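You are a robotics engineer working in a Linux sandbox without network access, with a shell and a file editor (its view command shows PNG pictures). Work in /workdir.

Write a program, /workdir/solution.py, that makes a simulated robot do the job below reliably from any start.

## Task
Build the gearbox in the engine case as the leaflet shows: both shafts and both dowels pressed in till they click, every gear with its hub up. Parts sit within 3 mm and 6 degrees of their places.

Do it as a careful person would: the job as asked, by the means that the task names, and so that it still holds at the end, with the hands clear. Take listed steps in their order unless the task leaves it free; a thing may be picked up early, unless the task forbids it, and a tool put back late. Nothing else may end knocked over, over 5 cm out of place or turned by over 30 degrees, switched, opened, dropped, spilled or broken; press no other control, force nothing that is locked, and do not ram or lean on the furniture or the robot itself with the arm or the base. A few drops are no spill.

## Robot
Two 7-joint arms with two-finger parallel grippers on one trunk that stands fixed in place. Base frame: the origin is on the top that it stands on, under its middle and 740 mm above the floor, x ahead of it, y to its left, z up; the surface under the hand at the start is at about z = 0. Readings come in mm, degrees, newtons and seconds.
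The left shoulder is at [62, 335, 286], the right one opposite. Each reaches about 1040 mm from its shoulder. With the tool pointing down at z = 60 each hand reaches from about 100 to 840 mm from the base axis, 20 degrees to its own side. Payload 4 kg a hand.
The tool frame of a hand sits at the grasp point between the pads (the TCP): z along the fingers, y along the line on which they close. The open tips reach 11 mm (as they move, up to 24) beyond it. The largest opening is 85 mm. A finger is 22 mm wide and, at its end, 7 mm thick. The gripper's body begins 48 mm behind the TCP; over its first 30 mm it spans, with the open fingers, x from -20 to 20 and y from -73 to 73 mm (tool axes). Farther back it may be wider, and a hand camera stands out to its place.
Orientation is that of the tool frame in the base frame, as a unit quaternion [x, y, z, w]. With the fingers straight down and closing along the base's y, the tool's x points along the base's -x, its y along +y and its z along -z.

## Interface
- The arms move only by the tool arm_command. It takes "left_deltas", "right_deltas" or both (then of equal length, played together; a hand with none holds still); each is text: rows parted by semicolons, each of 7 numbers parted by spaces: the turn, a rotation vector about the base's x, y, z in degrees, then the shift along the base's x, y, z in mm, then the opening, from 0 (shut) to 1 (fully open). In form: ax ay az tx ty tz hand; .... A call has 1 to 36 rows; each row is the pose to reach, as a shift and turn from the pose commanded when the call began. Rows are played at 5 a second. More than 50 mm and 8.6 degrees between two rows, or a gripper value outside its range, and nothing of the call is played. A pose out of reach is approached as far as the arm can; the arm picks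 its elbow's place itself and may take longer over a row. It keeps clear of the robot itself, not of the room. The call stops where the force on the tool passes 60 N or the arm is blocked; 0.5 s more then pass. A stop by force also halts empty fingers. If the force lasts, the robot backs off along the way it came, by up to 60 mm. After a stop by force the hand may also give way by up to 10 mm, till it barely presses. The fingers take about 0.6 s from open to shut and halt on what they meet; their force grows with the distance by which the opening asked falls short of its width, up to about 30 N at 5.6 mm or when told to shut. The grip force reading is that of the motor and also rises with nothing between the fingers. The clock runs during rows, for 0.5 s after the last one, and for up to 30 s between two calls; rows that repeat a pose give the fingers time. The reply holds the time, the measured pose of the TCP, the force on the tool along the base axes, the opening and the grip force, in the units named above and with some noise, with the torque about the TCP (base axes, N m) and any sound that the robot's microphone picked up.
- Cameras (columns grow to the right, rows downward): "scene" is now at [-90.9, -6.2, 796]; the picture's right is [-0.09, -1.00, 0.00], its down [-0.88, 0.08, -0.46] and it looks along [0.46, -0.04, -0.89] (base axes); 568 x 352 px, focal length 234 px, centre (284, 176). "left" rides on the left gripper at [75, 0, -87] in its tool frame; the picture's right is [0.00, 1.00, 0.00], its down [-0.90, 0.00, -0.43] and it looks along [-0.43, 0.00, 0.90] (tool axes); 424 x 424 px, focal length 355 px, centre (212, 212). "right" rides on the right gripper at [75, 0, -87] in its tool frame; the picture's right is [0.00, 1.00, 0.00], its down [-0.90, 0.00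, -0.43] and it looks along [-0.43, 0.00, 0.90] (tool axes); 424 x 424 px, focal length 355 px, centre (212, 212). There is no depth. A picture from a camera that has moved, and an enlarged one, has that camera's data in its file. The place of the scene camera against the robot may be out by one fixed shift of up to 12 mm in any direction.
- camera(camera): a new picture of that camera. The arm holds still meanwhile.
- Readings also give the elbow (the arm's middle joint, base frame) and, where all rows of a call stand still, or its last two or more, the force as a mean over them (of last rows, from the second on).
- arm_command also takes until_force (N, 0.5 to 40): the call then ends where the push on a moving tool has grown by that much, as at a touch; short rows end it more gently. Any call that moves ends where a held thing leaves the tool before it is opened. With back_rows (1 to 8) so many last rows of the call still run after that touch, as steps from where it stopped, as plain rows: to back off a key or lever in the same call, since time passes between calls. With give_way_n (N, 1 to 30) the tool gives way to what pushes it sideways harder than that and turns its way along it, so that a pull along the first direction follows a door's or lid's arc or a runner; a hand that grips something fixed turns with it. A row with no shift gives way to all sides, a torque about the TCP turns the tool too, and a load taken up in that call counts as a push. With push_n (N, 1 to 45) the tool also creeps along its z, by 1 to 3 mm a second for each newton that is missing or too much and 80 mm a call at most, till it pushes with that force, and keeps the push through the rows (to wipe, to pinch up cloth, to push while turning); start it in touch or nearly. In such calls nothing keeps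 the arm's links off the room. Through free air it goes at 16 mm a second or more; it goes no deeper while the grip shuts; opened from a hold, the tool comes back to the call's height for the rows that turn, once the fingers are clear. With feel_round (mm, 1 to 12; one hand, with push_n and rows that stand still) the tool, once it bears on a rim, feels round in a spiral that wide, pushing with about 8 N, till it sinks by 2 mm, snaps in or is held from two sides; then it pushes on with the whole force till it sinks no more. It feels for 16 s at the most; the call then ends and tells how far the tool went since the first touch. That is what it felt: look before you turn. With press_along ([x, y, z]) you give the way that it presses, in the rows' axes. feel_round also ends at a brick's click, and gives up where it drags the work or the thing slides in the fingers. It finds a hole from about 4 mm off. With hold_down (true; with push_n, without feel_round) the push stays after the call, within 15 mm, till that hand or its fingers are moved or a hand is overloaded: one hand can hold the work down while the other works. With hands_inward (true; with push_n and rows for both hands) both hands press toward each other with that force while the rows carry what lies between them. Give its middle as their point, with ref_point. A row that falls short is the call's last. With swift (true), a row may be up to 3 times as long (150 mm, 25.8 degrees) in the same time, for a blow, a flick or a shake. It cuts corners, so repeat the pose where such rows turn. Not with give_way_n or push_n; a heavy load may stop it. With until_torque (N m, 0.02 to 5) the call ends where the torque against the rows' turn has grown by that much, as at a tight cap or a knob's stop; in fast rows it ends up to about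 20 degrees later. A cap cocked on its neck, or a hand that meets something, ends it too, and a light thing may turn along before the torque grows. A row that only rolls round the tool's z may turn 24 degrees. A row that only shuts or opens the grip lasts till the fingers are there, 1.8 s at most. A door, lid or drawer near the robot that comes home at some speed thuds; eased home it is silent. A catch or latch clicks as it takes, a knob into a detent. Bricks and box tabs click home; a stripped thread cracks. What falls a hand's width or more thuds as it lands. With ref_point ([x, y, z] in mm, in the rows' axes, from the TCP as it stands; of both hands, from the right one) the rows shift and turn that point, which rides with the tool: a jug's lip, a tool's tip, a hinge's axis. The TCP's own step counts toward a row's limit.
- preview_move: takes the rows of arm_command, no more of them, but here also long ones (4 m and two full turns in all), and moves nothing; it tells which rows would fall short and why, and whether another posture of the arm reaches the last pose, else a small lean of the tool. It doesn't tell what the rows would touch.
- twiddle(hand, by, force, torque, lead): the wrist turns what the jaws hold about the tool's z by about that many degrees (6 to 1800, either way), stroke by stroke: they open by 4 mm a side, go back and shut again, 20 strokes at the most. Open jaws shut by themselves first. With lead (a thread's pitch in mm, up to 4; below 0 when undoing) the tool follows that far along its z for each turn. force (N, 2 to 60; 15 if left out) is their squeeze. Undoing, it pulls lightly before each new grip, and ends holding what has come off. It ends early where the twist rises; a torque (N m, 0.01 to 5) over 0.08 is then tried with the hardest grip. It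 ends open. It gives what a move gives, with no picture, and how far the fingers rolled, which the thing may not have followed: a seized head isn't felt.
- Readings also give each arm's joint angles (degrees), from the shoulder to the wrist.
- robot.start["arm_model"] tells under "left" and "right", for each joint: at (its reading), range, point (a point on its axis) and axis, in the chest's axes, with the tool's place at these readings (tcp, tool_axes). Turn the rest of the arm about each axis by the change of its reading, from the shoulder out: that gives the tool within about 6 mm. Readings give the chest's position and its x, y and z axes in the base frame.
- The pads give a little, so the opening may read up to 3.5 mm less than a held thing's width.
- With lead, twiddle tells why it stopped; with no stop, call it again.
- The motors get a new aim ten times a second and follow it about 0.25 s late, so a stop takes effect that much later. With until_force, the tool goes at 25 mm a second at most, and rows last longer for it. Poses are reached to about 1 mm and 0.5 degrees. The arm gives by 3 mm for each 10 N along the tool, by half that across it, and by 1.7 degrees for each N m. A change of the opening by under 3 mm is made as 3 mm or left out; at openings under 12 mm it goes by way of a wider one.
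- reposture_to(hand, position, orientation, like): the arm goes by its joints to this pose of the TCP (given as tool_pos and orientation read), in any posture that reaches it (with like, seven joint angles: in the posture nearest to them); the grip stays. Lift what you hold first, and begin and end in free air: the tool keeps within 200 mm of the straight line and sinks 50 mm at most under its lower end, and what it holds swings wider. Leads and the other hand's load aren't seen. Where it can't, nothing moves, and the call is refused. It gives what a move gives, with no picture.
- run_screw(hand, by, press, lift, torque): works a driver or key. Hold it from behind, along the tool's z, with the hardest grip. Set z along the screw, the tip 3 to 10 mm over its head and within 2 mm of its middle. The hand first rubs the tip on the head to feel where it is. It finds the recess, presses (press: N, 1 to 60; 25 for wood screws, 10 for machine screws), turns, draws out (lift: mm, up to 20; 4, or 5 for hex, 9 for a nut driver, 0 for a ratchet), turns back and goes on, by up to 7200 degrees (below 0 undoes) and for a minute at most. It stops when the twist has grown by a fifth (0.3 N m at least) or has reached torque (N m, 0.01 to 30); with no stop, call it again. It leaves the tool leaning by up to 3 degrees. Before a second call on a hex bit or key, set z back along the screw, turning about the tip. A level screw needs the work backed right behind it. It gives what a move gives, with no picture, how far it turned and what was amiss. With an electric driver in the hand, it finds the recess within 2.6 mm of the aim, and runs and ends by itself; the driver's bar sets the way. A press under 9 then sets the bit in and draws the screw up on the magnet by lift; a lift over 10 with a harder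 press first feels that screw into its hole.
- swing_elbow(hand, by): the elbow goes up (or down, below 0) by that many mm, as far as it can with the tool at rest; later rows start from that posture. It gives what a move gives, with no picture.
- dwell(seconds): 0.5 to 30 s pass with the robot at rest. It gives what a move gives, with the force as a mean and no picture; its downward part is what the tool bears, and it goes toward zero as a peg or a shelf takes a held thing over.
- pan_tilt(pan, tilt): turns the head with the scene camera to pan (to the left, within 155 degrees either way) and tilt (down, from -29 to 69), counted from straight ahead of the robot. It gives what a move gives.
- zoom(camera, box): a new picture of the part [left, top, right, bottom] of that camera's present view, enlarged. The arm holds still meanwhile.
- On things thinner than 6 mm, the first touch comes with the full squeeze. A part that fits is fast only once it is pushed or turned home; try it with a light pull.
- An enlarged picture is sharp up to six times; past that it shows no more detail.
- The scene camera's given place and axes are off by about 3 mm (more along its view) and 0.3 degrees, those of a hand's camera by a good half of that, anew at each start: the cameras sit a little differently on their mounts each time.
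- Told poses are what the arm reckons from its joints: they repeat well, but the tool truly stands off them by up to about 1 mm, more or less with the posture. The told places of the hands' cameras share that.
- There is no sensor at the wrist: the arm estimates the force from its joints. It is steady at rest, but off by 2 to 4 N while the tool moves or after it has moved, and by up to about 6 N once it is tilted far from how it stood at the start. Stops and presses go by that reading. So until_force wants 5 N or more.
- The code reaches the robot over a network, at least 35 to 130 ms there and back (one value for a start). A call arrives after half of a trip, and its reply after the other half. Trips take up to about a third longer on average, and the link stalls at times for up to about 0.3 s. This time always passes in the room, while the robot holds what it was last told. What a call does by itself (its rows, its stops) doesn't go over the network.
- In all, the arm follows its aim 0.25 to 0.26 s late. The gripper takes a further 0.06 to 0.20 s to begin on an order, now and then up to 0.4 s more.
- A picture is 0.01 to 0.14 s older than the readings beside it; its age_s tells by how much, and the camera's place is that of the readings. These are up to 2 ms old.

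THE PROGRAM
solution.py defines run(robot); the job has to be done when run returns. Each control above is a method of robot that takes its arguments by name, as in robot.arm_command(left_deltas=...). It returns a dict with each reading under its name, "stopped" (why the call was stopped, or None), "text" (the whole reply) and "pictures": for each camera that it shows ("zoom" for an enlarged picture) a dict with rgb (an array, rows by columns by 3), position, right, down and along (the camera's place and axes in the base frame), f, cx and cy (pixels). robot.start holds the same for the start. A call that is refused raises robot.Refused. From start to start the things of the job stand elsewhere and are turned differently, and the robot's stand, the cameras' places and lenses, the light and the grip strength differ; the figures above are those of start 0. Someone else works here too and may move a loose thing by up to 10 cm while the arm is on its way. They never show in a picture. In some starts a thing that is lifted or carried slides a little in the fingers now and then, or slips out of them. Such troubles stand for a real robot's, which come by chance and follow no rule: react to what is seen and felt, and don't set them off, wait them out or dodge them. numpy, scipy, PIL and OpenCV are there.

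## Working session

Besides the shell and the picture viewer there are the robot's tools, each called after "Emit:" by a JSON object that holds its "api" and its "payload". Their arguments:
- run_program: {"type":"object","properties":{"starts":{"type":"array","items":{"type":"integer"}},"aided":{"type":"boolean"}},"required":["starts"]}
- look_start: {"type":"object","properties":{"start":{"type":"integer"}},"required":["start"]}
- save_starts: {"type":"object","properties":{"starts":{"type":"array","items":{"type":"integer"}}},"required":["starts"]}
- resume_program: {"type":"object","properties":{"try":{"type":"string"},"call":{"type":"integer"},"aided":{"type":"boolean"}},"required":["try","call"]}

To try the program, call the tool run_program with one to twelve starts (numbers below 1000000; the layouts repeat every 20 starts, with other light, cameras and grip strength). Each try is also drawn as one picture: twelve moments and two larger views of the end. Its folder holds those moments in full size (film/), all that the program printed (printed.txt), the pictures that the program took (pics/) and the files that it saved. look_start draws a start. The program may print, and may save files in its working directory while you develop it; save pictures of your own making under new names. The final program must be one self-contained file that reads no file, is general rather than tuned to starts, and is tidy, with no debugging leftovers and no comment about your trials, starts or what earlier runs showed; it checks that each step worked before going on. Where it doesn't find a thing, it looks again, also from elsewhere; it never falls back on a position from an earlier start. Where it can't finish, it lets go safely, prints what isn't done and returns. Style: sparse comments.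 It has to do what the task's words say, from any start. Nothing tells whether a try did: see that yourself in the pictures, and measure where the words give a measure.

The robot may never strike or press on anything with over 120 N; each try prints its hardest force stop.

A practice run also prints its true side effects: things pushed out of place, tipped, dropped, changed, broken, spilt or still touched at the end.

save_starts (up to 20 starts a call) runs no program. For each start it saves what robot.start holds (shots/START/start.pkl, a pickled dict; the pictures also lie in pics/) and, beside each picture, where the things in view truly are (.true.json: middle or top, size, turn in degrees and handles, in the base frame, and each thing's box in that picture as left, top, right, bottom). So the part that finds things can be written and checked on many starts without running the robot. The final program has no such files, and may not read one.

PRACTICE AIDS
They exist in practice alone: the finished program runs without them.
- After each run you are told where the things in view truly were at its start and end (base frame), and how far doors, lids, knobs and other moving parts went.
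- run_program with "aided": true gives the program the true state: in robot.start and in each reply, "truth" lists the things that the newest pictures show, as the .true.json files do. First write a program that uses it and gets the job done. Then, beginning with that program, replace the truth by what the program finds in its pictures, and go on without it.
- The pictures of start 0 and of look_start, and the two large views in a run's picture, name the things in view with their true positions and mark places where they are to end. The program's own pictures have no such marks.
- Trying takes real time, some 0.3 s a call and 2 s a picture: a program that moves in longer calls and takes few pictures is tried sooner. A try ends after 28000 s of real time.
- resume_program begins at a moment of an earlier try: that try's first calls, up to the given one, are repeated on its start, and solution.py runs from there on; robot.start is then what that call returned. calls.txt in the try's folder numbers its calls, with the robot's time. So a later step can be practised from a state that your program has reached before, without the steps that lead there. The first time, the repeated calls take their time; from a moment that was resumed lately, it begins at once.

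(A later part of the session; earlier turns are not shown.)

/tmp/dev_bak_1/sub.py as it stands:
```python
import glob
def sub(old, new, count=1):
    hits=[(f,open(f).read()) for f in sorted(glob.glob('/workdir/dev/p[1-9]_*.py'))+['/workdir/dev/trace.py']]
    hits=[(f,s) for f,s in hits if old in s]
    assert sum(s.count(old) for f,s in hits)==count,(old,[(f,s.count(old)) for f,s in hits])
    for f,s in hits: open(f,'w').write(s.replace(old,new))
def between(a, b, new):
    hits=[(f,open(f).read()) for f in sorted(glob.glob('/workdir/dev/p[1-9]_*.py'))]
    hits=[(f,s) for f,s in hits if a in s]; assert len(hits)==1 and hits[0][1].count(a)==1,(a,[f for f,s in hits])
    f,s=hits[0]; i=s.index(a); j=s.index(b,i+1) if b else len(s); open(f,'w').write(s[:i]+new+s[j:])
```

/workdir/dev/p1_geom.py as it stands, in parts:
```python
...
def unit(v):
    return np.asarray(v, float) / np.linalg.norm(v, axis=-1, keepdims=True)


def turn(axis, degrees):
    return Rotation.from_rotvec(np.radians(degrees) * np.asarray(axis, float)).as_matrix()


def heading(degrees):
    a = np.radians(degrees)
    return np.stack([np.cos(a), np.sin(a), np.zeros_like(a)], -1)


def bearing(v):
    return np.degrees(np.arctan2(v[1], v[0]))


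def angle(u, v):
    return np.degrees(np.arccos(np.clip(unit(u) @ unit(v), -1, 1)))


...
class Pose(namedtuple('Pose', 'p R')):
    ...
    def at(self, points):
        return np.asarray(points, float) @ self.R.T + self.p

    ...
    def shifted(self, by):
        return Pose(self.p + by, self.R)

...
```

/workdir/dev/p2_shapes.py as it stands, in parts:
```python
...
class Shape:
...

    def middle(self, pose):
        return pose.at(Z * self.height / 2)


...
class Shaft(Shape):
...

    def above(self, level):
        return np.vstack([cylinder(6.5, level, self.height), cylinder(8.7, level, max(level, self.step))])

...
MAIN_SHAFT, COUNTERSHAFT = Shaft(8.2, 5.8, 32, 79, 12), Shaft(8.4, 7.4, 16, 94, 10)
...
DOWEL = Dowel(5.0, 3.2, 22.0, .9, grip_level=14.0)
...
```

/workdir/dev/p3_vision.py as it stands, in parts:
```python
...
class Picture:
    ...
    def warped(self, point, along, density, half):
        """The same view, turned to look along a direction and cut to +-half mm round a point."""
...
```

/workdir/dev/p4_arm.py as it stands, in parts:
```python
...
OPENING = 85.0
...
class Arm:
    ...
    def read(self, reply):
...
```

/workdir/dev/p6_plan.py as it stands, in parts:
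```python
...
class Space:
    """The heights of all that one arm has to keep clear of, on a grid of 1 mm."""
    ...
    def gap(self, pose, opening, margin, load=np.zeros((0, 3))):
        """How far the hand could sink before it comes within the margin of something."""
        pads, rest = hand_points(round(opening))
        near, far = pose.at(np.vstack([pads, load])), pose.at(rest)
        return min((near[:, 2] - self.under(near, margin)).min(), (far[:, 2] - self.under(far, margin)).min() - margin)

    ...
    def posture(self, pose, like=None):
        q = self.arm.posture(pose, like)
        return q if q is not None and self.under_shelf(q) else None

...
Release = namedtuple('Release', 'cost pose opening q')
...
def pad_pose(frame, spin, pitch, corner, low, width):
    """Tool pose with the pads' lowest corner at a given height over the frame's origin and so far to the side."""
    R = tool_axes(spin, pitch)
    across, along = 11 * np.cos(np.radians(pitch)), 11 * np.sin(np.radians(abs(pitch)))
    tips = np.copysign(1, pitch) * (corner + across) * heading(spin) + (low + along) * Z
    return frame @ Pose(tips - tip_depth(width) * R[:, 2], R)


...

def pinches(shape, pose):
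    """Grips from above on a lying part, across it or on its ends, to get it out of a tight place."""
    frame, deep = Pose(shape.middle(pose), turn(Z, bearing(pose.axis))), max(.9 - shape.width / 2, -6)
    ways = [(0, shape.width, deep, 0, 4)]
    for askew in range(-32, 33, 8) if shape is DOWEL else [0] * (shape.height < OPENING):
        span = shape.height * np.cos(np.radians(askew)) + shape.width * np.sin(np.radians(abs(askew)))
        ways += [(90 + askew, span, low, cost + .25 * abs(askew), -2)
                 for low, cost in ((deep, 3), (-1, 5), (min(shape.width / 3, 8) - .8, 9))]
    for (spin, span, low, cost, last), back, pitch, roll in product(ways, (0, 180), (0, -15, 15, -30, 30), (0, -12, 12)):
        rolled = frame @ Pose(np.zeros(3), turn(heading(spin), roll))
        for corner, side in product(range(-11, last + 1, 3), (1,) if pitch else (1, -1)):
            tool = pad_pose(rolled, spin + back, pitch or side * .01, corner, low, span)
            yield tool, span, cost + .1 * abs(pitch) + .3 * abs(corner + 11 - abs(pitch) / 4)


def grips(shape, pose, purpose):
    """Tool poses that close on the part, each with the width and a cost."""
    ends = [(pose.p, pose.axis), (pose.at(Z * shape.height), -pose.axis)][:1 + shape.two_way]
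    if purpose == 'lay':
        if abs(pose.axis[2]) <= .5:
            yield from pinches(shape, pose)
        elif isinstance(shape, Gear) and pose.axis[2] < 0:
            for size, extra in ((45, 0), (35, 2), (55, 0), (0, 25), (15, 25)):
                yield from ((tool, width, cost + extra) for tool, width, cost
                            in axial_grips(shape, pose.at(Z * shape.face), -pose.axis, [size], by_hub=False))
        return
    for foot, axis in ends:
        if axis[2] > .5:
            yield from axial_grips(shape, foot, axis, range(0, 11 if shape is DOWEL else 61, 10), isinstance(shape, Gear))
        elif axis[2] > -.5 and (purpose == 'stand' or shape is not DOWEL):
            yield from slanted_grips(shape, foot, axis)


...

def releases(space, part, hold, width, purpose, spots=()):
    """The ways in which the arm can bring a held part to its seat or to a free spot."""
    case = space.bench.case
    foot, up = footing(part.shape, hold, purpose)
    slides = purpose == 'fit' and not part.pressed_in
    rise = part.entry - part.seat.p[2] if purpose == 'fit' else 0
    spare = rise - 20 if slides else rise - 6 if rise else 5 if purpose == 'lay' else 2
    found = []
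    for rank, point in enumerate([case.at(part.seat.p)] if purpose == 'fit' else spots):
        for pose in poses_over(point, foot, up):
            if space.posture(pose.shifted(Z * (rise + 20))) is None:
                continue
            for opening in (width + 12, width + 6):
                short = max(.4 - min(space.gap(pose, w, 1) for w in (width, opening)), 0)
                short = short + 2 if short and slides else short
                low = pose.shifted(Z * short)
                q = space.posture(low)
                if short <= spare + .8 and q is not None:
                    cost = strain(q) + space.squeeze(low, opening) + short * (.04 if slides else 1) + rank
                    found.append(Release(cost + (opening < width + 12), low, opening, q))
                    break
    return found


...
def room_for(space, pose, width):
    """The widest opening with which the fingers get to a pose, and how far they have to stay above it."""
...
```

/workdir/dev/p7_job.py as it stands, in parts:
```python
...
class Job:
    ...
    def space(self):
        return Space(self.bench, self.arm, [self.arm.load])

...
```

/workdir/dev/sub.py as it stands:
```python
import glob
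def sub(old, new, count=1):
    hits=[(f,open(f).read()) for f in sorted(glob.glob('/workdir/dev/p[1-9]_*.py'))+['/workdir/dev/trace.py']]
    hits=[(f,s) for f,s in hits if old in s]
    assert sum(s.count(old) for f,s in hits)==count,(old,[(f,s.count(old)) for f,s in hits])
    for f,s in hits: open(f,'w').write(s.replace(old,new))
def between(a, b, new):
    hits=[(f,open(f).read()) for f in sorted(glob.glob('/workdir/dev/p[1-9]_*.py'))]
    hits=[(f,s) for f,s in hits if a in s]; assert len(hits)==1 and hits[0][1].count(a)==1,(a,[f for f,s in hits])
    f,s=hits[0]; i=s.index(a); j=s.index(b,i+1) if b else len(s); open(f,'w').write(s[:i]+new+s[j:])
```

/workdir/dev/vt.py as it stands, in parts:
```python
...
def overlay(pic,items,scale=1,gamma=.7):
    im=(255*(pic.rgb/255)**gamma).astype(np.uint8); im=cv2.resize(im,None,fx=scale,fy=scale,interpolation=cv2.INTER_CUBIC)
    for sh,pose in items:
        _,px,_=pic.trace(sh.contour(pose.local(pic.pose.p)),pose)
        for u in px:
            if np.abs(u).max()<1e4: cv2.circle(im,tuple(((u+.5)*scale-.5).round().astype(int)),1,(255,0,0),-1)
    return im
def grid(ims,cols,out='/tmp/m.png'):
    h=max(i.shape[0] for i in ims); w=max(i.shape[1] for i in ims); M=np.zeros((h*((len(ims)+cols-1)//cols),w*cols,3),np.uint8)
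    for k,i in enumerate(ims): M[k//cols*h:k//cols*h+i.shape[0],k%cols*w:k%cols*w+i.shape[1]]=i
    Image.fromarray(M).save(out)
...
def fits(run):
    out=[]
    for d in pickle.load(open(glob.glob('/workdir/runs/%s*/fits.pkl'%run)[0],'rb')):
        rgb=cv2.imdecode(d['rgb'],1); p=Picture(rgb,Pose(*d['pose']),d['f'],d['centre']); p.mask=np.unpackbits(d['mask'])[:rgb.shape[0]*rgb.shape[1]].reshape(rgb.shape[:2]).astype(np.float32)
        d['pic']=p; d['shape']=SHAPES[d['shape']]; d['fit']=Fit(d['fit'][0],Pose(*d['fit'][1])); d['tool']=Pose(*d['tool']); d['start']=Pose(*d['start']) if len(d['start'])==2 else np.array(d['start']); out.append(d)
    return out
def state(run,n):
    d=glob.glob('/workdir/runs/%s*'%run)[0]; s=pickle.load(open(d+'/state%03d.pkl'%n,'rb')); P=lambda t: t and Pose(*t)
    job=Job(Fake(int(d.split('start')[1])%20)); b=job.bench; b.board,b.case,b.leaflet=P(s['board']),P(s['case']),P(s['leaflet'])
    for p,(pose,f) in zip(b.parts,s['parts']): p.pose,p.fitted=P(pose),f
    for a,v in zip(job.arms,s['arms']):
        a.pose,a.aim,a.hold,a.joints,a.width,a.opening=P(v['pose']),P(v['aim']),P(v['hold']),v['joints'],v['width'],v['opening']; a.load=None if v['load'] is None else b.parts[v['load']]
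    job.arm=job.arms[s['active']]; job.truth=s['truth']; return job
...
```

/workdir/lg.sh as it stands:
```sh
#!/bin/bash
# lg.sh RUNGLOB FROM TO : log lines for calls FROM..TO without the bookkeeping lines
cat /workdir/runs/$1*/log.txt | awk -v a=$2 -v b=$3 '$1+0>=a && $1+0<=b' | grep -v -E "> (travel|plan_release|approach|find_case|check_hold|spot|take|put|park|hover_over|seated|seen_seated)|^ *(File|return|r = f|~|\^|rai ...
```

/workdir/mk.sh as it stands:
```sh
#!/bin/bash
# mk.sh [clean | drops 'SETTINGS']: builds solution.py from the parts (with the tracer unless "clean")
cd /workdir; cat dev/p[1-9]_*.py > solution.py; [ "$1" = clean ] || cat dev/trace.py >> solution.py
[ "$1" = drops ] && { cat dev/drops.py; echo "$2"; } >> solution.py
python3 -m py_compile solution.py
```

```bash
cd /workdir; for s in 71 76 77 78 79 80 81 82; do echo == $s; grep -E "= (True|False) |TROUBLE|DROPPED" runs/030_start$s/log.txt | awk '$1>35' | sed -E 's/ +/ /g' | cut -c1-130 | head -22; done; cat /tmp/d10.py
```

```text
== 71
 39 71.9 DROPPED black main shaft [292.4 85.4 180.3] TROUBLE the black main shaft slipped out
 39 71.9 TROUBLE dropped
 55 95.4 = True TRUE [124.0, -117.0, 14.0] t85 err [-0.8 0.4 -1.5] t86
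 64 120.5 = True TRUE [124.0, -117.0, 14.0] t85 err [-0.8 0.4 -0.1] t85
 76 142.3 = True TRUE [276.0, -62.0, 131.0] t0 err [ 1. 1.4 -0.5] t1
 89 170.0 = True TRUE [390.0, -290.0, 71.0] t0 err [0. 0.5 0. ] t0
101 194.6 DROPPED silver countershaft [131.9 -87.1 162.9] TROUBLE the silver countershaft slipped out
101 194.6 TROUBLE dropped
118 217.7 = True TRUE [214.0, -229.0, 21.0] t91 err [-0.4 0.2 -1.2] t91
124 236.2 = True TRUE [214.0, -229.0, 21.0] t91 err [ 0.2 -0.4 -1.5] t92
129 250.2 TROUBLE the silver countershaft has been moved
144 269.6 = False None
145 269.6 TROUBLE the silver countershaft is not where it was
161 309.3 = True TRUE [257.0, -289.0, 21.0] t91 err [ 0.3 0.7 -0.9] t91
167 328.0 = True TRUE [257.0, -289.0, 21.0] t91 err [ 0.6 -0.2 -2.1] t92
182 359.2 = True TRUE [277.0, -104.0, 132.0] t1 err [ 0.2 -1.1 3.1] t0
186 365.8 = True TRUE [298.0, 261.0, 109.0] t1 err [ 1. -1.4 2.6] t0
192 374.6 = True TRUE [274.0, -102.0, 127.0] t1 err [ 0.6 -1.2 4.5] t0
== 76
 36 75.1 DROPPED black main shaft [-77.8 0.9 194.8] TROUBLE the black main shaft slipped out
 36 75.1 TROUBLE dropped
 38 76.4 = False TRUE [355.0, 75.0, 44.0] t87 err [-29.6 -36. 31. ] None
 42 80.5 = False TRUE [355.0, 75.0, 44.0] t87 err [-30. -36. 30.4] None
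 59 108.0 = True TRUE [355.0, 75.0, 44.0] t87 err [-0.6 0.5 -1.9] t88
 64 124.7 = True TRUE [355.0, 75.0, 44.0] t87 err [ 0. 0.5 -1.4] t87
 77 150.6 = True TRUE [325.0, 39.0, 132.0] t1 err [0.3 0.4 0.5] t0
 86 168.9 = True TRUE [440.0, -190.0, 71.0] t0 err [-0. 0. 0.] t0
100 203.5 DROPPED silver countershaft [-82.4 -72.1 191.2] TROUBLE the silver countershaft slipped out
100 203.5 TROUBLE dropped
117 239.1 = True TRUE [289.0, 102.0, 39.0] t105 err [ 0.8 0.6 -0.3] t105
122 267.7 = True TRUE [289.0, 102.0, 39.0] t105 err [-0.1 0.7 -0.2] t104
139 304.1 = True TRUE [312.0, -158.0, 21.0] t91 err [ 0.1 -1.4 1.1] t90
154 337.1 = True TRUE [325.0, -2.0, 129.0] t2 err [ 0.8 -0.7 3.6] t0
== 77
 41 81.8 DROPPED black main shaft [-58.4 8.3 189.9] TROUBLE the black main shaft slipped out
 41 81.8 TROUBLE dropped
 49 99.9 = False TRUE [276.0, 38.0, 29.0] t95 err [49.2 0.4 45.6] None
 65 135.0 = True TRUE [276.0, 38.0, 29.0] t95 err [-0.7 1.8 -1.4] t96
 69 149.2 = True TRUE [276.0, 38.0, 29.0] t95 err [-0.3 1.3 -0.4] t96
 69 149.2 TROUBLE no way to take the black main shaft
 86 184.1 = True TRUE [276.0, 38.0, 29.0] t95 err [-0.8 0.5 0.1] t96
 86 184.1 TROUBLE no way to take the black main shaft
104 221.4 = True TRUE [276.0, 38.0, 29.0] t95 err [-0.9 0.3 -0.6] t96
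104 221.4 TROUBLE no way to take the black main shaft
 if 'cannot be found' in str(e) or len(_S['troubles']) > MAX_TROUBLES or len({t.split(':')[1] for t in _S['troubles'][-3:]} | {len
== 78
 37 89.5 DROPPED black main shaft [213. -62.6 200.4] TROUBLE the black main shaft slipped out
 37 89.5 TROUBLE dropped
 53 113.0 = True TRUE [231.0, -317.0, 21.0] t92 err [0.2 0.4 1.7] t92
 59 132.5 = True TRUE [231.0, -317.0, 21.0] t92 err [-0.7 0.4 0.9] t92
 74 162.7 = True TRUE [276.0, -62.0, 131.0] t1 err [-1.2 -0. 1.6] t1
 84 182.9 = True TRUE [390.0, -290.0, 71.0] t0 err [-0.7 0.5 0. ] t0
 98 215.1 DROPPED silver countershaft [-350.3 148.8 155.5] TROUBLE the silver countershaft slipped out
 98 215.1 TROUBLE dropped
117 249.5 = True TRUE [407.0, 236.0, 20.0] t90 err [-0.5 -0. 0.2] t90
125 277.5 = True TRUE [407.0, 236.0, 20.0] t90 err [-0.7 -0.9 0. ] t89
138 302.6 = True TRUE [275.0, -102.0, 131.0] t1 err [ 0.4 -0.6 0.7] t0
== 79
 38 78.9 DROPPED black main shaft [-132.5 -93.4 187.3] TROUBLE the black main shaft slipped out
 38 78.9 TROUBLE dropped
 55 107.3 = True TRUE [205.0, 137.0, 21.0] t92 err [-0.4 -0.2 -0.4] t92
 60 124.5 = True TRUE [205.0, 137.0, 21.0] t92 err [-0.3 -0.5 -0. ] t92
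 60 124.5 TROUBLE no way to take the black main shaft
 78 163.8 = True TRUE [205.0, 137.0, 21.0] t92 err [ 0.6 -0.7 -0.4] t93
 78 163.8 TROUBLE no way to take the black main shaft
 96 202.0 = True TRUE [205.0, 137.0, 21.0] t92 err [ 0.4 -0.8 0.6] t93
 96 202.0 TROUBLE no way to take the black main shaft
 if 'cannot be found' in str(e) or len(_S['troubles']) > MAX_TROUBLES or len({t.split(':')[1] for t in _S['troubles'][-3:]} | {len
== 80
 37 76.5 DROPPED black main shaft [-33.2 78.9 177.6] TROUBLE the black main shaft slipped out
 37 76.5 TROUBLE dropped
 55 114.9 = True TRUE [404.0, -30.0, 69.0] t0 err [-0.5 -0.9 -0.6] t0
 60 142.7 = True TRUE [404.0, -30.0, 69.0] t0 err [-0.9 -1.4 -1.1] t0
 70 159.9 = True TRUE [325.0, -63.0, 134.0] t0 err [-0.2 -0.8 -1.1] t0
 78 175.4 = True TRUE [440.0, -290.0, 71.0] t0 err [-0.6 -0.3 0. ] t0
 91 203.0 DROPPED silver countershaft [-234. 2.8 201.1] TROUBLE the silver countershaft slipped out
 91 203.0 TROUBLE dropped
110 241.8 = True TRUE [327.0, 173.0, 67.0] t0 err [ 0.8 -0.6 -1. ] t0
115 258.3 = True TRUE [327.0, 173.0, 67.0] t0 err [ 0.2 -0.8 -0.9] t0
126 279.5 = True TRUE [325.0, -105.0, 133.0] t0 err [-0.3 -0.8 -0.8] t0
== 81
 36 71.6 TROUBLE the black main shaft slipped out
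 53 102.2 = True TRUE [447.0, 26.0, 67.0] t0 err [-0. 0.7 0. ] t1
 57 116.8 = True TRUE [447.0, 26.0, 67.0] t0 err [-0.2 0.4 0.2] t0
 67 134.1 = True TRUE [325.0, -62.0, 132.0] t0 err [-0. -0.3 0.4] t0
 75 150.2 = True TRUE [440.0, -290.0, 71.0] t0 err [0.2 0.3 0. ] t0
 86 172.3 DROPPED silver countershaft [ -77.4 -108.6 151.7] TROUBLE the silver countershaft slipped out
 86 172.3 TROUBLE dropped
103 198.4 = True TRUE [154.0, 22.0, 9.0] t91 err [-1.2 0.3 -0.2] t91
108 217.1 = True TRUE [154.0, 22.0, 9.0] t91 err [-1.3 0.5 -0.2] t91
123 246.0 = True TRUE [352.0, 179.0, 21.0] t91 err [-0.7 -0.2 -0.5] t89
138 279.7 = True TRUE [351.0, 181.0, 21.0] t91 err [-0.8 0.8 -0.1] t91
151 305.8 = True TRUE [351.0, 179.0, 21.0] t91 err [-0. 0.4 -0.8] t90
169 351.2 = True TRUE [351.0, 180.0, 21.0] t91 err [ 0.9 -1.2 -1. ] t91
183 385.1 = True TRUE [325.0, -105.0, 134.0] t1 err [-0.1 1.1 -1.3] t0
189 399.1 TROUBLE the right arm did not arrive: stopped in row 6 (right hand): the arm was blocked (upper arm on something outside
== 82
 39 85.0 DROPPED black main shaft [139.6 -3.8 167.6] TROUBLE the black main shaft slipped out
 39 85.0 TROUBLE dropped
 56 121.2 = True TRUE [322.0, -101.0, 67.0] t0 err [0.5 0.3 0.7] t0
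 61 138.6 = True TRUE [322.0, -101.0, 67.0] t0 err [ 0.5 0.3 -0.4] t0
 71 156.8 = True TRUE [325.0, 39.0, 132.0] t0 err [-0.4 0.4 0.5] t0
 80 173.6 = True TRUE [440.0, -190.0, 71.0] t0 err [0.1 0.1 0. ] t0
 92 200.4 DROPPED silver countershaft [-16.9 41.9 188.9] TROUBLE the silver countershaft slipped out
 92 200.4 TROUBLE dropped
 94 201.6 = False TRUE [432.0, 27.0, 22.0] t93 err [-107.3 -29.8 53.5] None
 97 203.2 = False TRUE [432.0, 27.0, 22.0] t93 err [-106.6 -29.2 53.7] None
114 233.8 = True TRUE [432.0, 27.0, 22.0] t93 err [-0.2 0.2 0.4] t93
118 248.1 = True TRUE [432.0, 27.0, 22.0] t93 err [-0.4 0.3 -1. ] t94
118 248.1 TROUBLE no way to take the silver countershaft
136 285.7 = True TRUE [432.0, 27.0, 22.0] t93 err [-0.1 0.4 0.8] t93
136 285.7 TROUBLE no way to take the silver countershaft
154 323.2 = True TRUE [432.0, 27.0, 22.0] t93 err [ 0.2 0.3 -0.4] t93
154 323.2 TROUBLE no way to take the silver countershaft
 if 'cannot be found' in str(e) or len(_S['troubles']) > MAX_TROUBLES or len({t.split(':')[1] for t in _S['troubles'][-3:]} | {len
exec(open('/workdir/dev/vt.py').read())
import collections
ims=[]
for a in sys.argv[1:]:
    run,n,pi=a.split(':'); job=state(run,int(n)); b=job.bench; part=b.parts[int(pi)]; sh=part.shape
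    print(run,part.name,b.case.local(sh.middle(part.pose)),'axis',b.case.R.T@part.pose.axis,[ (t['centre'],t['tilt']) for t in job.truth if t['name']==part.name])
    sp=Space(b,job.arm,[part])
    for purpose in PURPOSES:
        best=[]
        for pose,w,c in grips(sh,part.pose,purpose):
            best.append((min(sp.gap(pose,w,1),sp.gap(pose,w+4,1)),sp.gap(pose.shifted(-20*pose.axis),w+4,1),w,c,angle(pose.axis,-Z),sp.posture(pose) is not None))
        best.sort(reverse=True); print(purpose,len(best),[np.round(x,1).tolist() for x in best[:3]])
    t=time.time(); g=best_grasp([Space(b,a,[part]) for a in job.arms],part,job.arm); print('->',g and (round(g.cost,1),g.arm.side,g.width,g.opening,round(angle(g.pose.axis,-Z))),'%.1fs'%(time.time()-t))
    c=sh.middle(part.pose); S=[p for m,p in shots(run,c,int(n)-3,int(n))]
    if S: v=S[-1].warped(c,unit(c-S[-1].pose.p),4,50); ims.append(overlay(v,[(sh,part.pose)]))
grid(ims,4)
```

```bash
cd /workdir; sed -i 's/4,50); ims/3,75); ims/' /tmp/d10.py; python3 /tmp/d10.py 030_start77:69:0 030_start79:60:0 030_start82:118:1; ./lg.sh 030_start81 183 196 260; ./lg.sh 030_start71 124 130
```

```text
030_start77 black main shaft [ -0.92 -49.14  14.62] axis [ 1.  -0.  -0.1] [([276.0, 38.0, 29.0], 95)]
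fit 18 [[-16.0, -6.5, 16.4, 1.0, 61.4, 0.0], [-16.3, -3.9, 16.4, 0.0, 51.7, 1.0], [-16.3, -3.9, 16.4, 0.0, 51.7, 0.0]]
stand 18 [[-16.0, -6.5, 16.4, 1.0, 61.4, 0.0], [-16.3, -3.9, 16.4, 0.0, 51.7, 1.0], [-16.3, -3.9, 16.4, 0.0, 51.7, 0.0]]
lay 216 [[-14.6, 3.3, 16.4, 5.2, 32.1, 1.0], [-14.6, 3.3, 16.4, 5.2, 32.1, 1.0], [-14.6, 5.3, 16.4, 2.6, 19.1, 1.0]]
-> None 1.3s
030_start79 black main shaft [-198.64  -70.68    7.02] axis [ 0.05  1.   -0.04] [([205.0, 137.0, 21.0], 92)]
fit 18 [[-7.5, 4.0, 16.4, 1.0, 58.1, 0.0], [-7.6, 6.6, 16.4, 0.0, 48.5, 0.0], [-7.6, 6.6, 16.4, 0.0, 48.5, 1.0]]
stand 18 [[-7.5, 4.0, 16.4, 1.0, 58.1, 0.0], [-7.6, 6.6, 16.4, 0.0, 48.5, 0.0], [-7.6, 6.6, 16.4, 0.0, 48.5, 1.0]]
lay 216 [[-6.2, 12.3, 16.4, 5.2, 32.1, 1.0], [-6.2, 12.3, 16.4, 5.2, 32.1, 1.0], [-6.2, 11.8, 16.4, 4.4, 32.1, 1.0]]
-> None 1.2s
030_start82 silver countershaft [ 11.92 106.45   7.01] axis [ 0.88  0.48 -0.06] [([432.0, 27.0, 22.0], 93)]
fit 18 [[-10.9, 4.2, 16.4, 1.0, 59.4, 0.0], [-11.1, 6.8, 16.4, 0.0, 49.8, 0.0], [-11.1, 6.8, 16.4, 0.0, 49.8, 1.0]]
stand 18 [[-10.9, 4.2, 16.4, 1.0, 59.4, 0.0], [-11.1, 6.8, 16.4, 0.0, 49.8, 0.0], [-11.1, 6.8, 16.4, 0.0, 49.8, 1.0]]
lay 216 [[-5.6, 11.9, 16.4, 5.2, 32.1, 1.0], [-5.6, 11.9, 16.4, 5.2, 32.1, 1.0], [-5.6, 11.9, 16.4, 4.4, 32.1, 1.0]]
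-> None 1.2s
183 385.1 ~ polish 0.73 [ 6.4 -0. 18. ] moved [ 0. -0. -0.6] tilt 89.4
183 385.1 = True TRUE [325.0, -105.0, 134.0] t1 err [-0.1 1.1 -1.3] t0
183 385.1 = fit 7.6 [ 320.7 -121.2 69.7] open 28
183 385.1 > press_in silver countershaft
184 387.6 . arm r {'uf': 8} [ 320.5 -121.1 83.6] az75 t90.7 F [-4.1 0.4 -1.3] w 16.4 
185 390.4 . arm r {'uf': 8} [ 320.6 -120.4 68.3] az75 t91.0 F [-3.4 3.1 0.7] w 16.4 
186 392.3 . arm r {'uf': 30} [ 320.5 -120.6 68. ] az75 t91.4 F [-4.1 0.2 8.1] w 16.4 ['the right wrist leant on something, up to 50 N', 'hardest press of base, trunk or arm so far: 50 N']
187 393.1 . arm r [ 320.6 -120.4 68.3] az75 t91.0 F [-3. 3.4 -0.8] w 16.4 ['the right wrist leant on something, up to 50 N', 'hardest press of base, trunk or arm so far: 50 N']
188 394.2 . arm r [ 320.5 -121.6 68.4] az75 t90.4 F [-4.2 0.5 -0.3] w 28.8 ['hardest press of base, trunk or arm so far: 50 N']
189 399.1 . arm r [ 310.5 -112.5 161.4] az77 t90.4 F [-2.1 0.2 -1.2] w 28.8 ['the right upper arm leant on something, up to 114 N', 'hardest press of base, trunk or arm so far: 111 N', 'row 6 : the arm was blocked (upper arm on something outside)']
189 399.1 TROUBLE the right arm did not arrive: row 6 : the arm was blocked (upper arm on something outside); the commanded pose is now the measured one
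189 399.1 > recover silver countershaft
190 400.3 . arm r [ 310.4 -112.5 161.4] az77 t90.4 F [-2.2 0.1 -1.1] w 38.8 ['hardest press of base, trunk or arm so far: 111 N']
190 400.3 > survey 
191 404.3 . rep r [ 317.1 -219. 133.7] az196 t68.1 F [-2.2 0.3 -1.7] w 38.8 ['hardest press of base, trunk or arm so far: 111 N']
192 408.1 . rep r [ 267.6 -355.6 169.7] az270 t36.8 F [-2.1 -0.2 0.3] w 38.8 ['hardest press of base, trunk or arm so far: 111 N']
193 412.0 . rep r [ 150.5 -474.9 279.9] az-20 t0.1 F [ 0.3 1.3 -0.7] w 38.8 ['hardest press of base, trunk or arm so far: 111 N']
194 412.9 . arm r [ 150.5 -474.9 279.8] az-20 t0.2 F [ 0.4 1.2 -0.8] w 38.8 ['hardest press of base, trunk or arm so far: 111 N']
124 236.2 ~ find 0.86 [ 214.7 -229. 21.3] moved [0.3 0.7 0.4] tilt 90.4
124 236.2 ~ refine 0.85 [ 214.2 -229.4 19.5] moved [-0.2 0.3 -1.5] tilt 92.4
124 236.2 ~ refine 0.85 [ 214.2 -229.4 19.5] moved [-0.5 -0.3 -1.9] tilt 92.4
124 236.2 ~ refine 0.85 [ 214.2 -229.4 19.5] moved [-0.1 0.1 0.1] tilt 92.4
124 236.2 ~ refine 0.65 [ 214. -229.2 19.4] moved [-0.2 0.3 0. ] tilt 87.0
124 236.2 = True TRUE [214.0, -229.0, 21.0] t91 err [ 0.2 -0.4 -1.5] t92
125 244.5 . rep r [ 241.4 -226.3 141.1] az-47 t33.7 F [-0.7 -0.3 0. ] w 50.3 
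126 247.5 . rep r [ 230.8 -253.1 90.3] az-54 t47.3 F [-1. 0.6 0.5] w 50.3 
127 248.8 . arm r [ 230.8 -253.1 90.3] az-54 t47.2 F [-1. 0.5 0.6] w 30.3 
127 248.8 = grasp 12.4 right [ 222.8 -241.4 37.2] w 16 open 30
128 250.2 . arm r [ 231.3 -252.7 50.9] az-54 t47.3 F [-2.6 1. 1.4] w 30.3 
129 250.2 ~ polish 0.14 [ 213.9 -228.7 19.5] moved [-0.3 0.7 0.1] tilt 92.4
129 250.2 TROUBLE the silver countershaft has been moved
129 250.2 > recover silver countershaft
130 251.4 . arm r [ 231.2 -252.7 51. ] az-54 t47.3 F [-2.5 1.2 1.2] w 40.5 
130 251.4 > survey 
```

View /tmp/m.png

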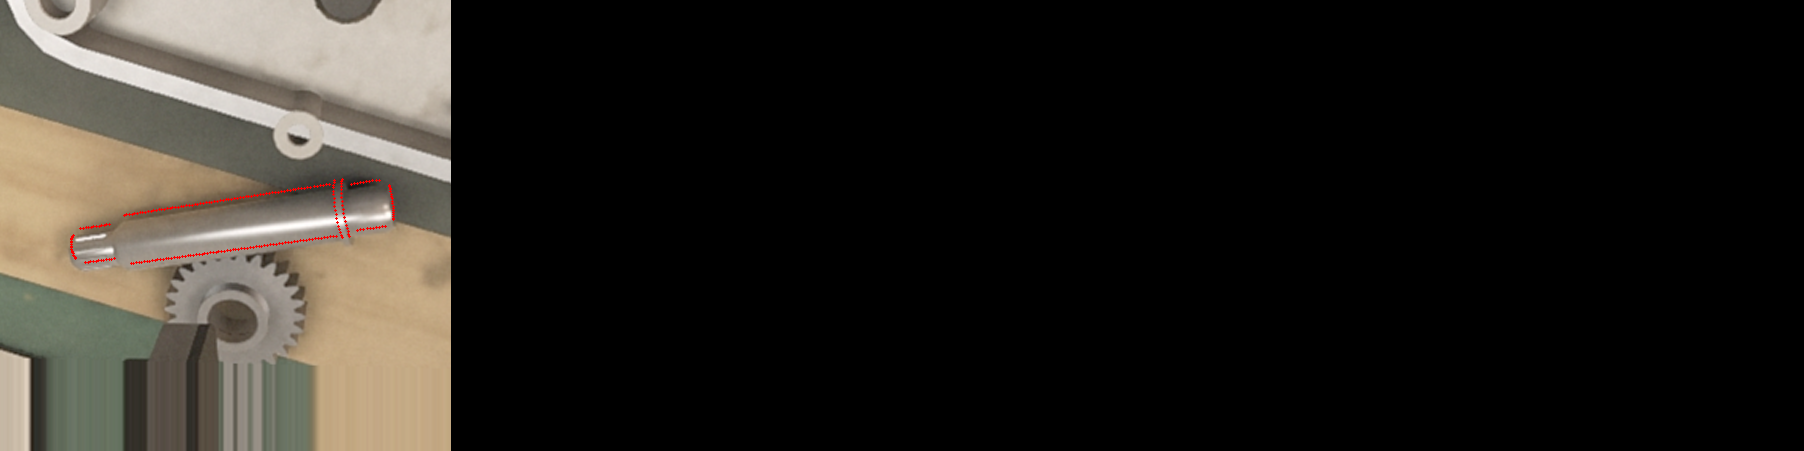

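```bash
cd /workdir; ./lg.sh 030_start81 108 183 150 | grep -v "~" | grep -E "=|uf|>" | head -60
```

```text
108 217.1 = True TRUE [154.0, 22.0, 9.0] t91 err [-1.3 0.5 -0.2] t91
109 225.6 = grasp 3.7 right [152.7 22.5 27.3] w 16 open 30
112 228.7 . arm r {'uf': 8} [153.2 22.2 27.1] az-2 t0.3 F [-2.2 0.8 -0.6] w 30.4 
114 231.6 = lay 0.0 [351.3 179.3 38.9] open 28
117 237.1 = lay 0.0 [351.3 179.3 38.9] open 28
118 239.9 . arm r {'uf': 8} [351.1 178.8 46.4] az-60 t1.2 F [-1.3 -0.2 -0.6] w 16.4 
119 241.5 . arm r {'uf': 6} [351.5 179.1 40.2] az-60 t1.2 F [-2.4 -0.1 0.3] w 16.4 
121 244.2 > advance silver countershaft
122 246.0 > examine silver countershaft
123 246.0 > cross_check silver countershaft
123 246.0 = True TRUE [352.0, 179.0, 21.0] t91 err [-0.7 -0.2 -0.5] t89
124 255.2 = grasp 8.2 right [351.3 178.8 39. ] w 16 open 30
127 258.1 . arm r {'uf': 8} [352.1 178.6 38.7] az-60 t0.3 F [-1. -0.2 -0.3] w 30.8 
129 261.2 = lay 0.0 [350.7 180.3 38.5] open 28
130 262.9 = lay 0.0 [350.7 180.3 38.5] open 28
131 265.9 . arm r {'uf': 8} [350.4 180.2 45.9] az-60 t0.7 F [ 0.1 1. -2.2] w 16.4 
132 267.4 . arm r {'uf': 6} [350.6 180.5 39.2] az-60 t0.7 F [-0.2 0. -1.4] w 16.4 
134 269.9 > advance silver countershaft
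135 273.1 > examine silver countershaft
136 273.1 > cross_check silver countershaft
138 279.7 = True TRUE [351.0, 181.0, 21.0] t91 err [-0.8 0.8 -0.1] t91
139 289.0 = grasp 4.2 right [348.7 184.4 39.4] w 16 open 30
142 292.1 . arm r {'uf': 8} [349.4 184.3 39.2] az-60 t0.3 F [-0.3 1.2 0.1] w 30.8 
144 295.2 = lay 0.0 [349.9 181.8 38.6] open 28
145 296.9 = lay 0.0 [349.9 181.8 38.6] open 28
146 299.8 . arm r {'uf': 8} [350. 182.4 46.1] az-60 t0.9 F [-0.4 0.7 -2. ] w 16.4 
147 301.4 . arm r {'uf': 6} [349.9 181.7 39.8] az-60 t1.0 F [-1.4 -0.9 3.6] w 16.4 
149 303.9 > advance silver countershaft
150 305.8 > examine silver countershaft
151 305.8 > cross_check silver countershaft
151 305.8 = True TRUE [351.0, 179.0, 21.0] t91 err [-0. 0.4 -0.8] t90
155 326.4 = grasp 10.1 right [351. 179.4 38.7] w 16 open 30
158 329.5 . arm r {'uf': 8} [351.3 179.8 39.2] az120 t0.4 F [0.7 0.5 1.2] w 30.8 
160 332.6 = lay 0.0 [350.9 179.9 39.3] open 29
161 334.5 = lay 0.0 [350.9 179.9 39.3] open 29
162 337.5 . arm r {'uf': 8} [350.8 179.5 47.3] az120 t0.7 F [-0.7 -0.5 -0.9] w 16.8 
163 339.0 . arm r {'uf': 6} [351.1 180. 39.3] az120 t0.7 F [-1.4 0.2 -1. ] w 16.8 
165 341.5 > advance silver countershaft
166 344.7 > examine silver countershaft
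167 344.7 > cross_check silver countershaft
169 351.2 = True TRUE [351.0, 180.0, 21.0] t91 err [ 0.9 -1.2 -1. ] t91
170 360.0 = grasp 5.1 right [354.8 173.6 38.5] w 16 open 30
173 363.0 . arm r {'uf': 8} [354.7 173.3 38.7] az120 t0.2 F [-1.8 -0.6 0.5] w 30.8 
175 365.9 = fit 7.1 [ 320.4 -121.4 69.7] open 28
183 385.1 = True TRUE [325.0, -105.0, 134.0] t1 err [-0.1 1.1 -1.3] t0
183 385.1 = fit 7.6 [ 320.7 -121.2 69.7] open 28
183 385.1 > press_in silver countershaft
```

```bash
cd /workdir; cat > /tmp/f6.py <<'E'
exec(open('/workdir/dev/vt.py').read())
F=[d for d in fits('030_start81') if d['n']==123 and d['fn']=='refine']; pose=max(F,key=lambda d:d['fit'].score)['fit'].pose
job=state('030_start81',189); b=job.bench; part=b.parts[1]; part.fitted=False; part.pose=pose; sh=part.shape; print(sh.middle(pose),pose.axis)
for arm in job.arms:
    sp=Space(b,arm,[part])
    for po,w,c in grips(sh,pose,'fit'):
        print(arm.side,round(angle(po.axis,-Z)),room_for(sp,po,w),'%.1f'%sp.gap(po,w,1),sp.posture(po) is not None,arm.posture(po) is not None,sp.posture(po.shifted(60*Z-20*po.axis)) is not None)
E
python3 /tmp/f6.py
```

```text
Traceback (most recent call last):
  File "/tmp/f6.py", line 2, in <module>
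    F=[d for d in fits('030_start81') if d['n']==123 and d['fn']=='refine']; pose=max(F,key=lambda d:d['fit'].score)['fit'].pose
                                                                                  ~~~^^^^^^^^^^^^^^^^^^^^^^^^^^^^^^^
ValueError: max() iterable argument is empty
```

```bash
cd /workdir; sed -i "s/d\['fn'\]=='refine'/d['fn']=='find'/" /tmp/f6.py; python3 /tmp/f6.py | awk 'NR==1 || NR%3==2'
```

```text
[351.31 178.78  20.51] [-0.5   0.87  0.01]
left 54 (None, None) -30.5 False False False
left 54 (30.4, 0) 1.2 False False False
left 44 (None, None) -6.8 False False False
left 44 (30.4, 0) 1.3 False False False
left 34 (30.4, 0) 1.3 False False False
left 34 (30.4, 0) 1.3 False False False
right 54 (None, None) -750.6 False False False
right 54 (None, None) -750.6 False False False
right 44 (None, None) -683.0 False False False
right 44 (None, None) -683.0 False False False
right 34 (None, None) 1.3 True True False
right 34 (None, None) 1.3 True True False
```

```bash
cd /workdir; python3 - <<'E'
exec(open('dev/sub.py').read())
between("def pinches(shape, pose):", "def grips(shape", '''def pinches(shape, pose):
    """Grips from above on a lying part, across it or on its ends, to get it out of a tight place."""
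    ways = [(level, 0, width, max(.9 - width / 2, -6), abs(level - shape.height / 2) / 8, 4)
            for level, width in shape.waists()]
    for askew in range(-32, 33, 8) if shape is DOWEL else [0] * (shape.height < OPENING):
        span = shape.height * np.cos(np.radians(askew)) + shape.width * np.sin(np.radians(abs(askew)))
        lows = (max(.9 - shape.width / 2, -6), 3), (-1, 5), (min(shape.width / 3, 8) - .8, 9)
        ways += [(shape.height / 2, 90 + askew, span, low, cost + .25 * abs(askew), -2) for low, cost in lows]
    for way, back, pitch, roll in product(ways, (0, 180), (0, -15, 15, -30, 30), (0, -12, 12)):
        level, spin, span, low, cost, last = way
        frame = Pose(pose.at(Z * level), turn(Z, bearing(pose.axis)) @ turn(heading(spin), roll))
        for corner, side in product(range(-11, last + 1, 3), (1,) if pitch else (1, -1)):
            tool = pad_pose(frame, spin + back, pitch or side * .01, corner, low, span)
            yield tool, span, cost + .1 * abs(pitch) + .3 * abs(corner + 11 - abs(pitch) / 4)


''')
sub('''    def middle(self, pose):
        return pose.at(Z * self.height / 2)
''','''    def waists(self):
        """Where along its axis a lying part can be pinched, and how wide it is there."""
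        return [(self.height / 2, self.width)]

    def middle(self, pose):
        return pose.at(Z * self.height / 2)
''')
sub('''    def above(self, level):''','''    def waists(self):
        body = np.r_[self.collar + 12, self.height / 2, self.step - 5]
        return [(0, 2 * self.journal), (23, max(2 * self.widest - 4, self.width)), *((z, self.width) for z in body), (106, 12)]

    def above(self, level):''')
E
python3 - <<'E'
exec(open('/workdir/dev/vt.py').read())
for run,n in (('030_start77',69),('030_start79',60)):
    job=state(run,n); part=job.bench.parts[0]; d=[d for d in fits(run) if d['n']<=n and d['shape'] is MAIN_SHAFT and d['fn']=='find'][-1]; p=d['pic']; c=MAIN_SHAFT.middle(part.pose)
    v=p.warped(c,unit(c-p.pose.p),4,75); Image.fromarray(overlay(v,[])).save('/tmp/%s.png'%run)
grid([np.array(Image.open('/tmp/%s.png'%r)) for r in ('030_start77','030_start79')],2)
E
python3 /tmp/d10.py 030_start77:69:0 030_start79:60:0 030_start82:118:1 | grep -v -E "^(fit|stand)"; python3 -c "
from PIL import Image
a,b=[Image.open('/tmp/%s.png'%r) for r in ('030_start77','030_start79')]; m=Image.new('RGB',(1202,601)); m.paste(a,(0,0)); m.paste(b,(601,0)); m.save('/tmp/m.png')"
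```

```text
030_start77 black main shaft [ -0.92 -49.14  14.62] axis [ 1.  -0.  -0.1] [([276.0, 38.0, 29.0], 95)]
lay 1296 [[-8.6, 11.9, 11.6, 11.4, 12.0, 1.0], [-8.6, 11.9, 11.6, 11.4, 12.0, 1.0], [-8.6, 11.2, 11.6, 9.5, 19.1, 1.0]]
-> None 1.7s
030_start79 black main shaft [-198.64  -70.68    7.02] axis [ 0.05  1.   -0.04] [([205.0, 137.0, 21.0], 92)]
lay 1296 [[18.3, 38.4, 11.6, 11.4, 0.0, 1.0], [18.3, 38.4, 11.6, 11.4, 0.0, 1.0], [18.3, 38.4, 11.6, 10.5, 0.0, 1.0]]
-> (np.float64(10.6), 'right', 11.6, 25.6, 0) 3.8s
030_start82 silver countershaft [ 11.92 106.45   7.01] axis [ 0.88  0.48 -0.06] [([432.0, 27.0, 22.0], 93)]
lay 1296 [[4.5, 24.6, 14.8, 11.4, 0.0, 1.0], [4.5, 24.6, 14.8, 11.4, 0.0, 1.0], [3.0, 20.2, 14.8, 12.1, 32.1, 1.0]]
-> (np.float64(11.5), 'right', 12, 26, 0) 4.9s
```

View /tmp/m.png

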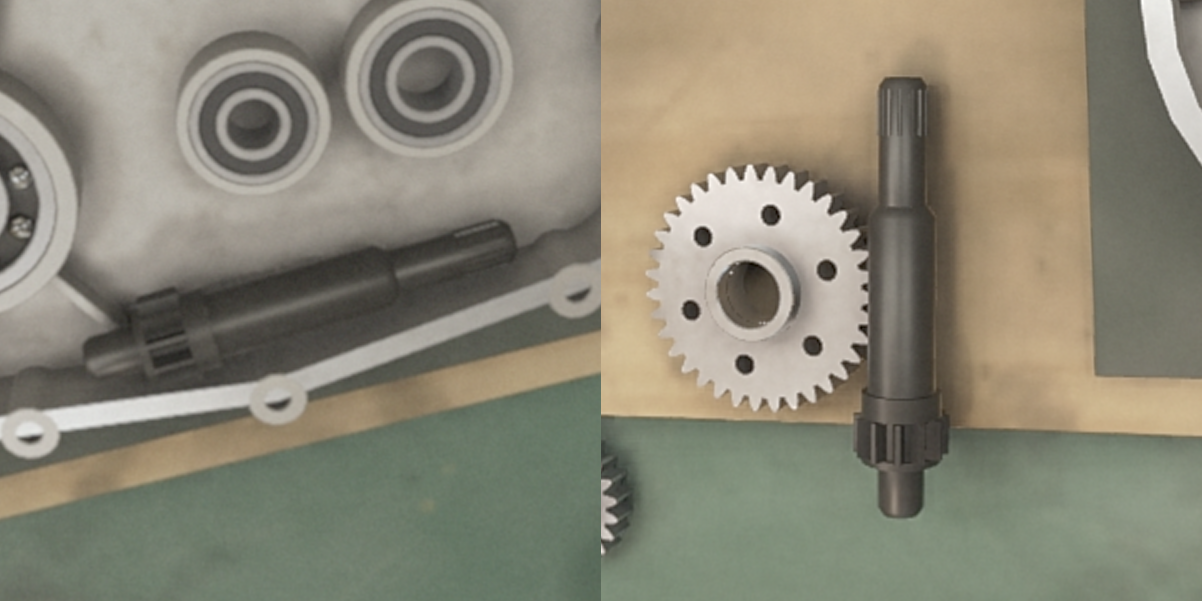

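```bash
cd /workdir; python3 - <<'E'
exec(open('dev/sub.py').read())
between("        body = np.r_[self.collar + 12", "    def above(self, level):", '''        body = [(level, self.width) for level in np.linspace(self.collar + 13, self.step - 13, 3)]
        return [(1, 2 * self.journal), *body, (self.step + 13, 12)]

''')
sub('''    ways = [(level, 0, width, max(.9 - width / 2, -6), abs(level - shape.height / 2) / 8, 4)
            for level, width in shape.waists()]
''','''    ways = [(level, 0, width, max(.9 - width / 2, -6), abs(level - shape.height / 2) / 8, 4 - 12 * isinstance(shape, Shaft))
            for level, width in shape.waists()]
''')
sub('''def releases(space, part, hold, width, purpose, spots=()):''','''def handy(space, shape, pose):
    """Whether the arm could take a part that lies so with a grip that sets it upright."""
    return any(all(space.posture(tool.shifted(Z * rise)) is not None for rise in (0, 80)) and space.gap(tool, width + 7, 4) > -3
               for tool, width, cost in grips(shape, pose, 'stand') if not cost)


def releases(space, part, hold, width, purpose, spots=()):''')
sub('''            if space.posture(pose.shifted(Z * (rise + 20))) is None:
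                continue
''','''            if angle(pose.axis, -Z) > 68 or space.posture(pose.shifted(Z * (rise + 20))) is None:
                continue
''')
sub('''                    found.append(Release(cost + (opening < width + 12), low, opening, q))
''','''                    cost += (opening < width + 12) + 15 * (purpose == 'lay' and not handy(space, part.shape, pose @ hold))
                    found.append(Release(cost, low, opening, q))
''')
E
python3 /tmp/d10.py 030_start79:60:0 030_start82:118:1 | grep -v -E "^(fit|stand)"; ./lg.sh 030_start81 120 123; ./lg.sh 030_start81 150 151
```

```text
030_start79 black main shaft [-198.64  -70.68    7.02] axis [ 0.05  1.   -0.04] [([205.0, 137.0, 21.0], 92)]
lay 360 [[18.3, 38.3, 11.6, 7.6, 0.0, 1.0], [18.3, 38.3, 11.6, 7.6, 0.0, 1.0], [18.3, 38.3, 11.6, 7.6, 0.0, 1.0]]
-> (np.float64(10.5), 'right', 11.6, 25.6, 0) 3.0s
030_start82 silver countershaft [ 11.92 106.45   7.01] axis [ 0.88  0.48 -0.06] [([432.0, 27.0, 22.0], 93)]
lay 360 [[3.0, 20.1, 14.8, 12.0, 32.1, 1.0], [3.0, 20.1, 14.8, 12.0, 32.1, 1.0], [2.6, 6.7, 16.4, 7.6, 30.0, 1.0]]
-> (np.float64(11.7), 'right', 12, 26, 0) 4.9s
120 242.8 . arm r [351.6 179.1 39. ] az-60 t1.2 F [-2.1 -0.1 0.2] w 28.8 
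121 244.2 . arm r [351.3 179.3 84.5] az-60 t1.2 F [-1.7 -0.9 -0.4] w 28.8 
121 244.2 > advance silver countershaft
122 246.0 . arm r [332.7 196.1 96.1] az-60 t36.5 F [-1.8 0.9 0.7] w 50.8 
122 246.0 > examine silver countershaft
123 246.0 ~ find 0.80 [351.3 178.8 20.5] moved [ 0. -0.8 -1.1] tilt 89.4
123 246.0 > cross_check silver countershaft
123 246.0 = True TRUE [352.0, 179.0, 21.0] t91 err [-0.7 -0.2 -0.5] t89
150 305.8 . arm r [332.9 196.3 95.7] az-60 t36.6 F [-1.6 0. 0.2] w 44.0 
150 305.8 > examine silver countershaft
151 305.8 ~ find 0.83 [351. 179.4 20.2] moved [-0.2 -0.2 -1.3] tilt 89.7
151 305.8 > cross_check silver countershaft
151 305.8 = True TRUE [351.0, 179.0, 21.0] t91 err [-0. 0.4 -0.8] t90
```

```bash
cd /workdir; ./mk.sh drops "$(cat /tmp/shaft.txt)"
```

```text
(no output)
```

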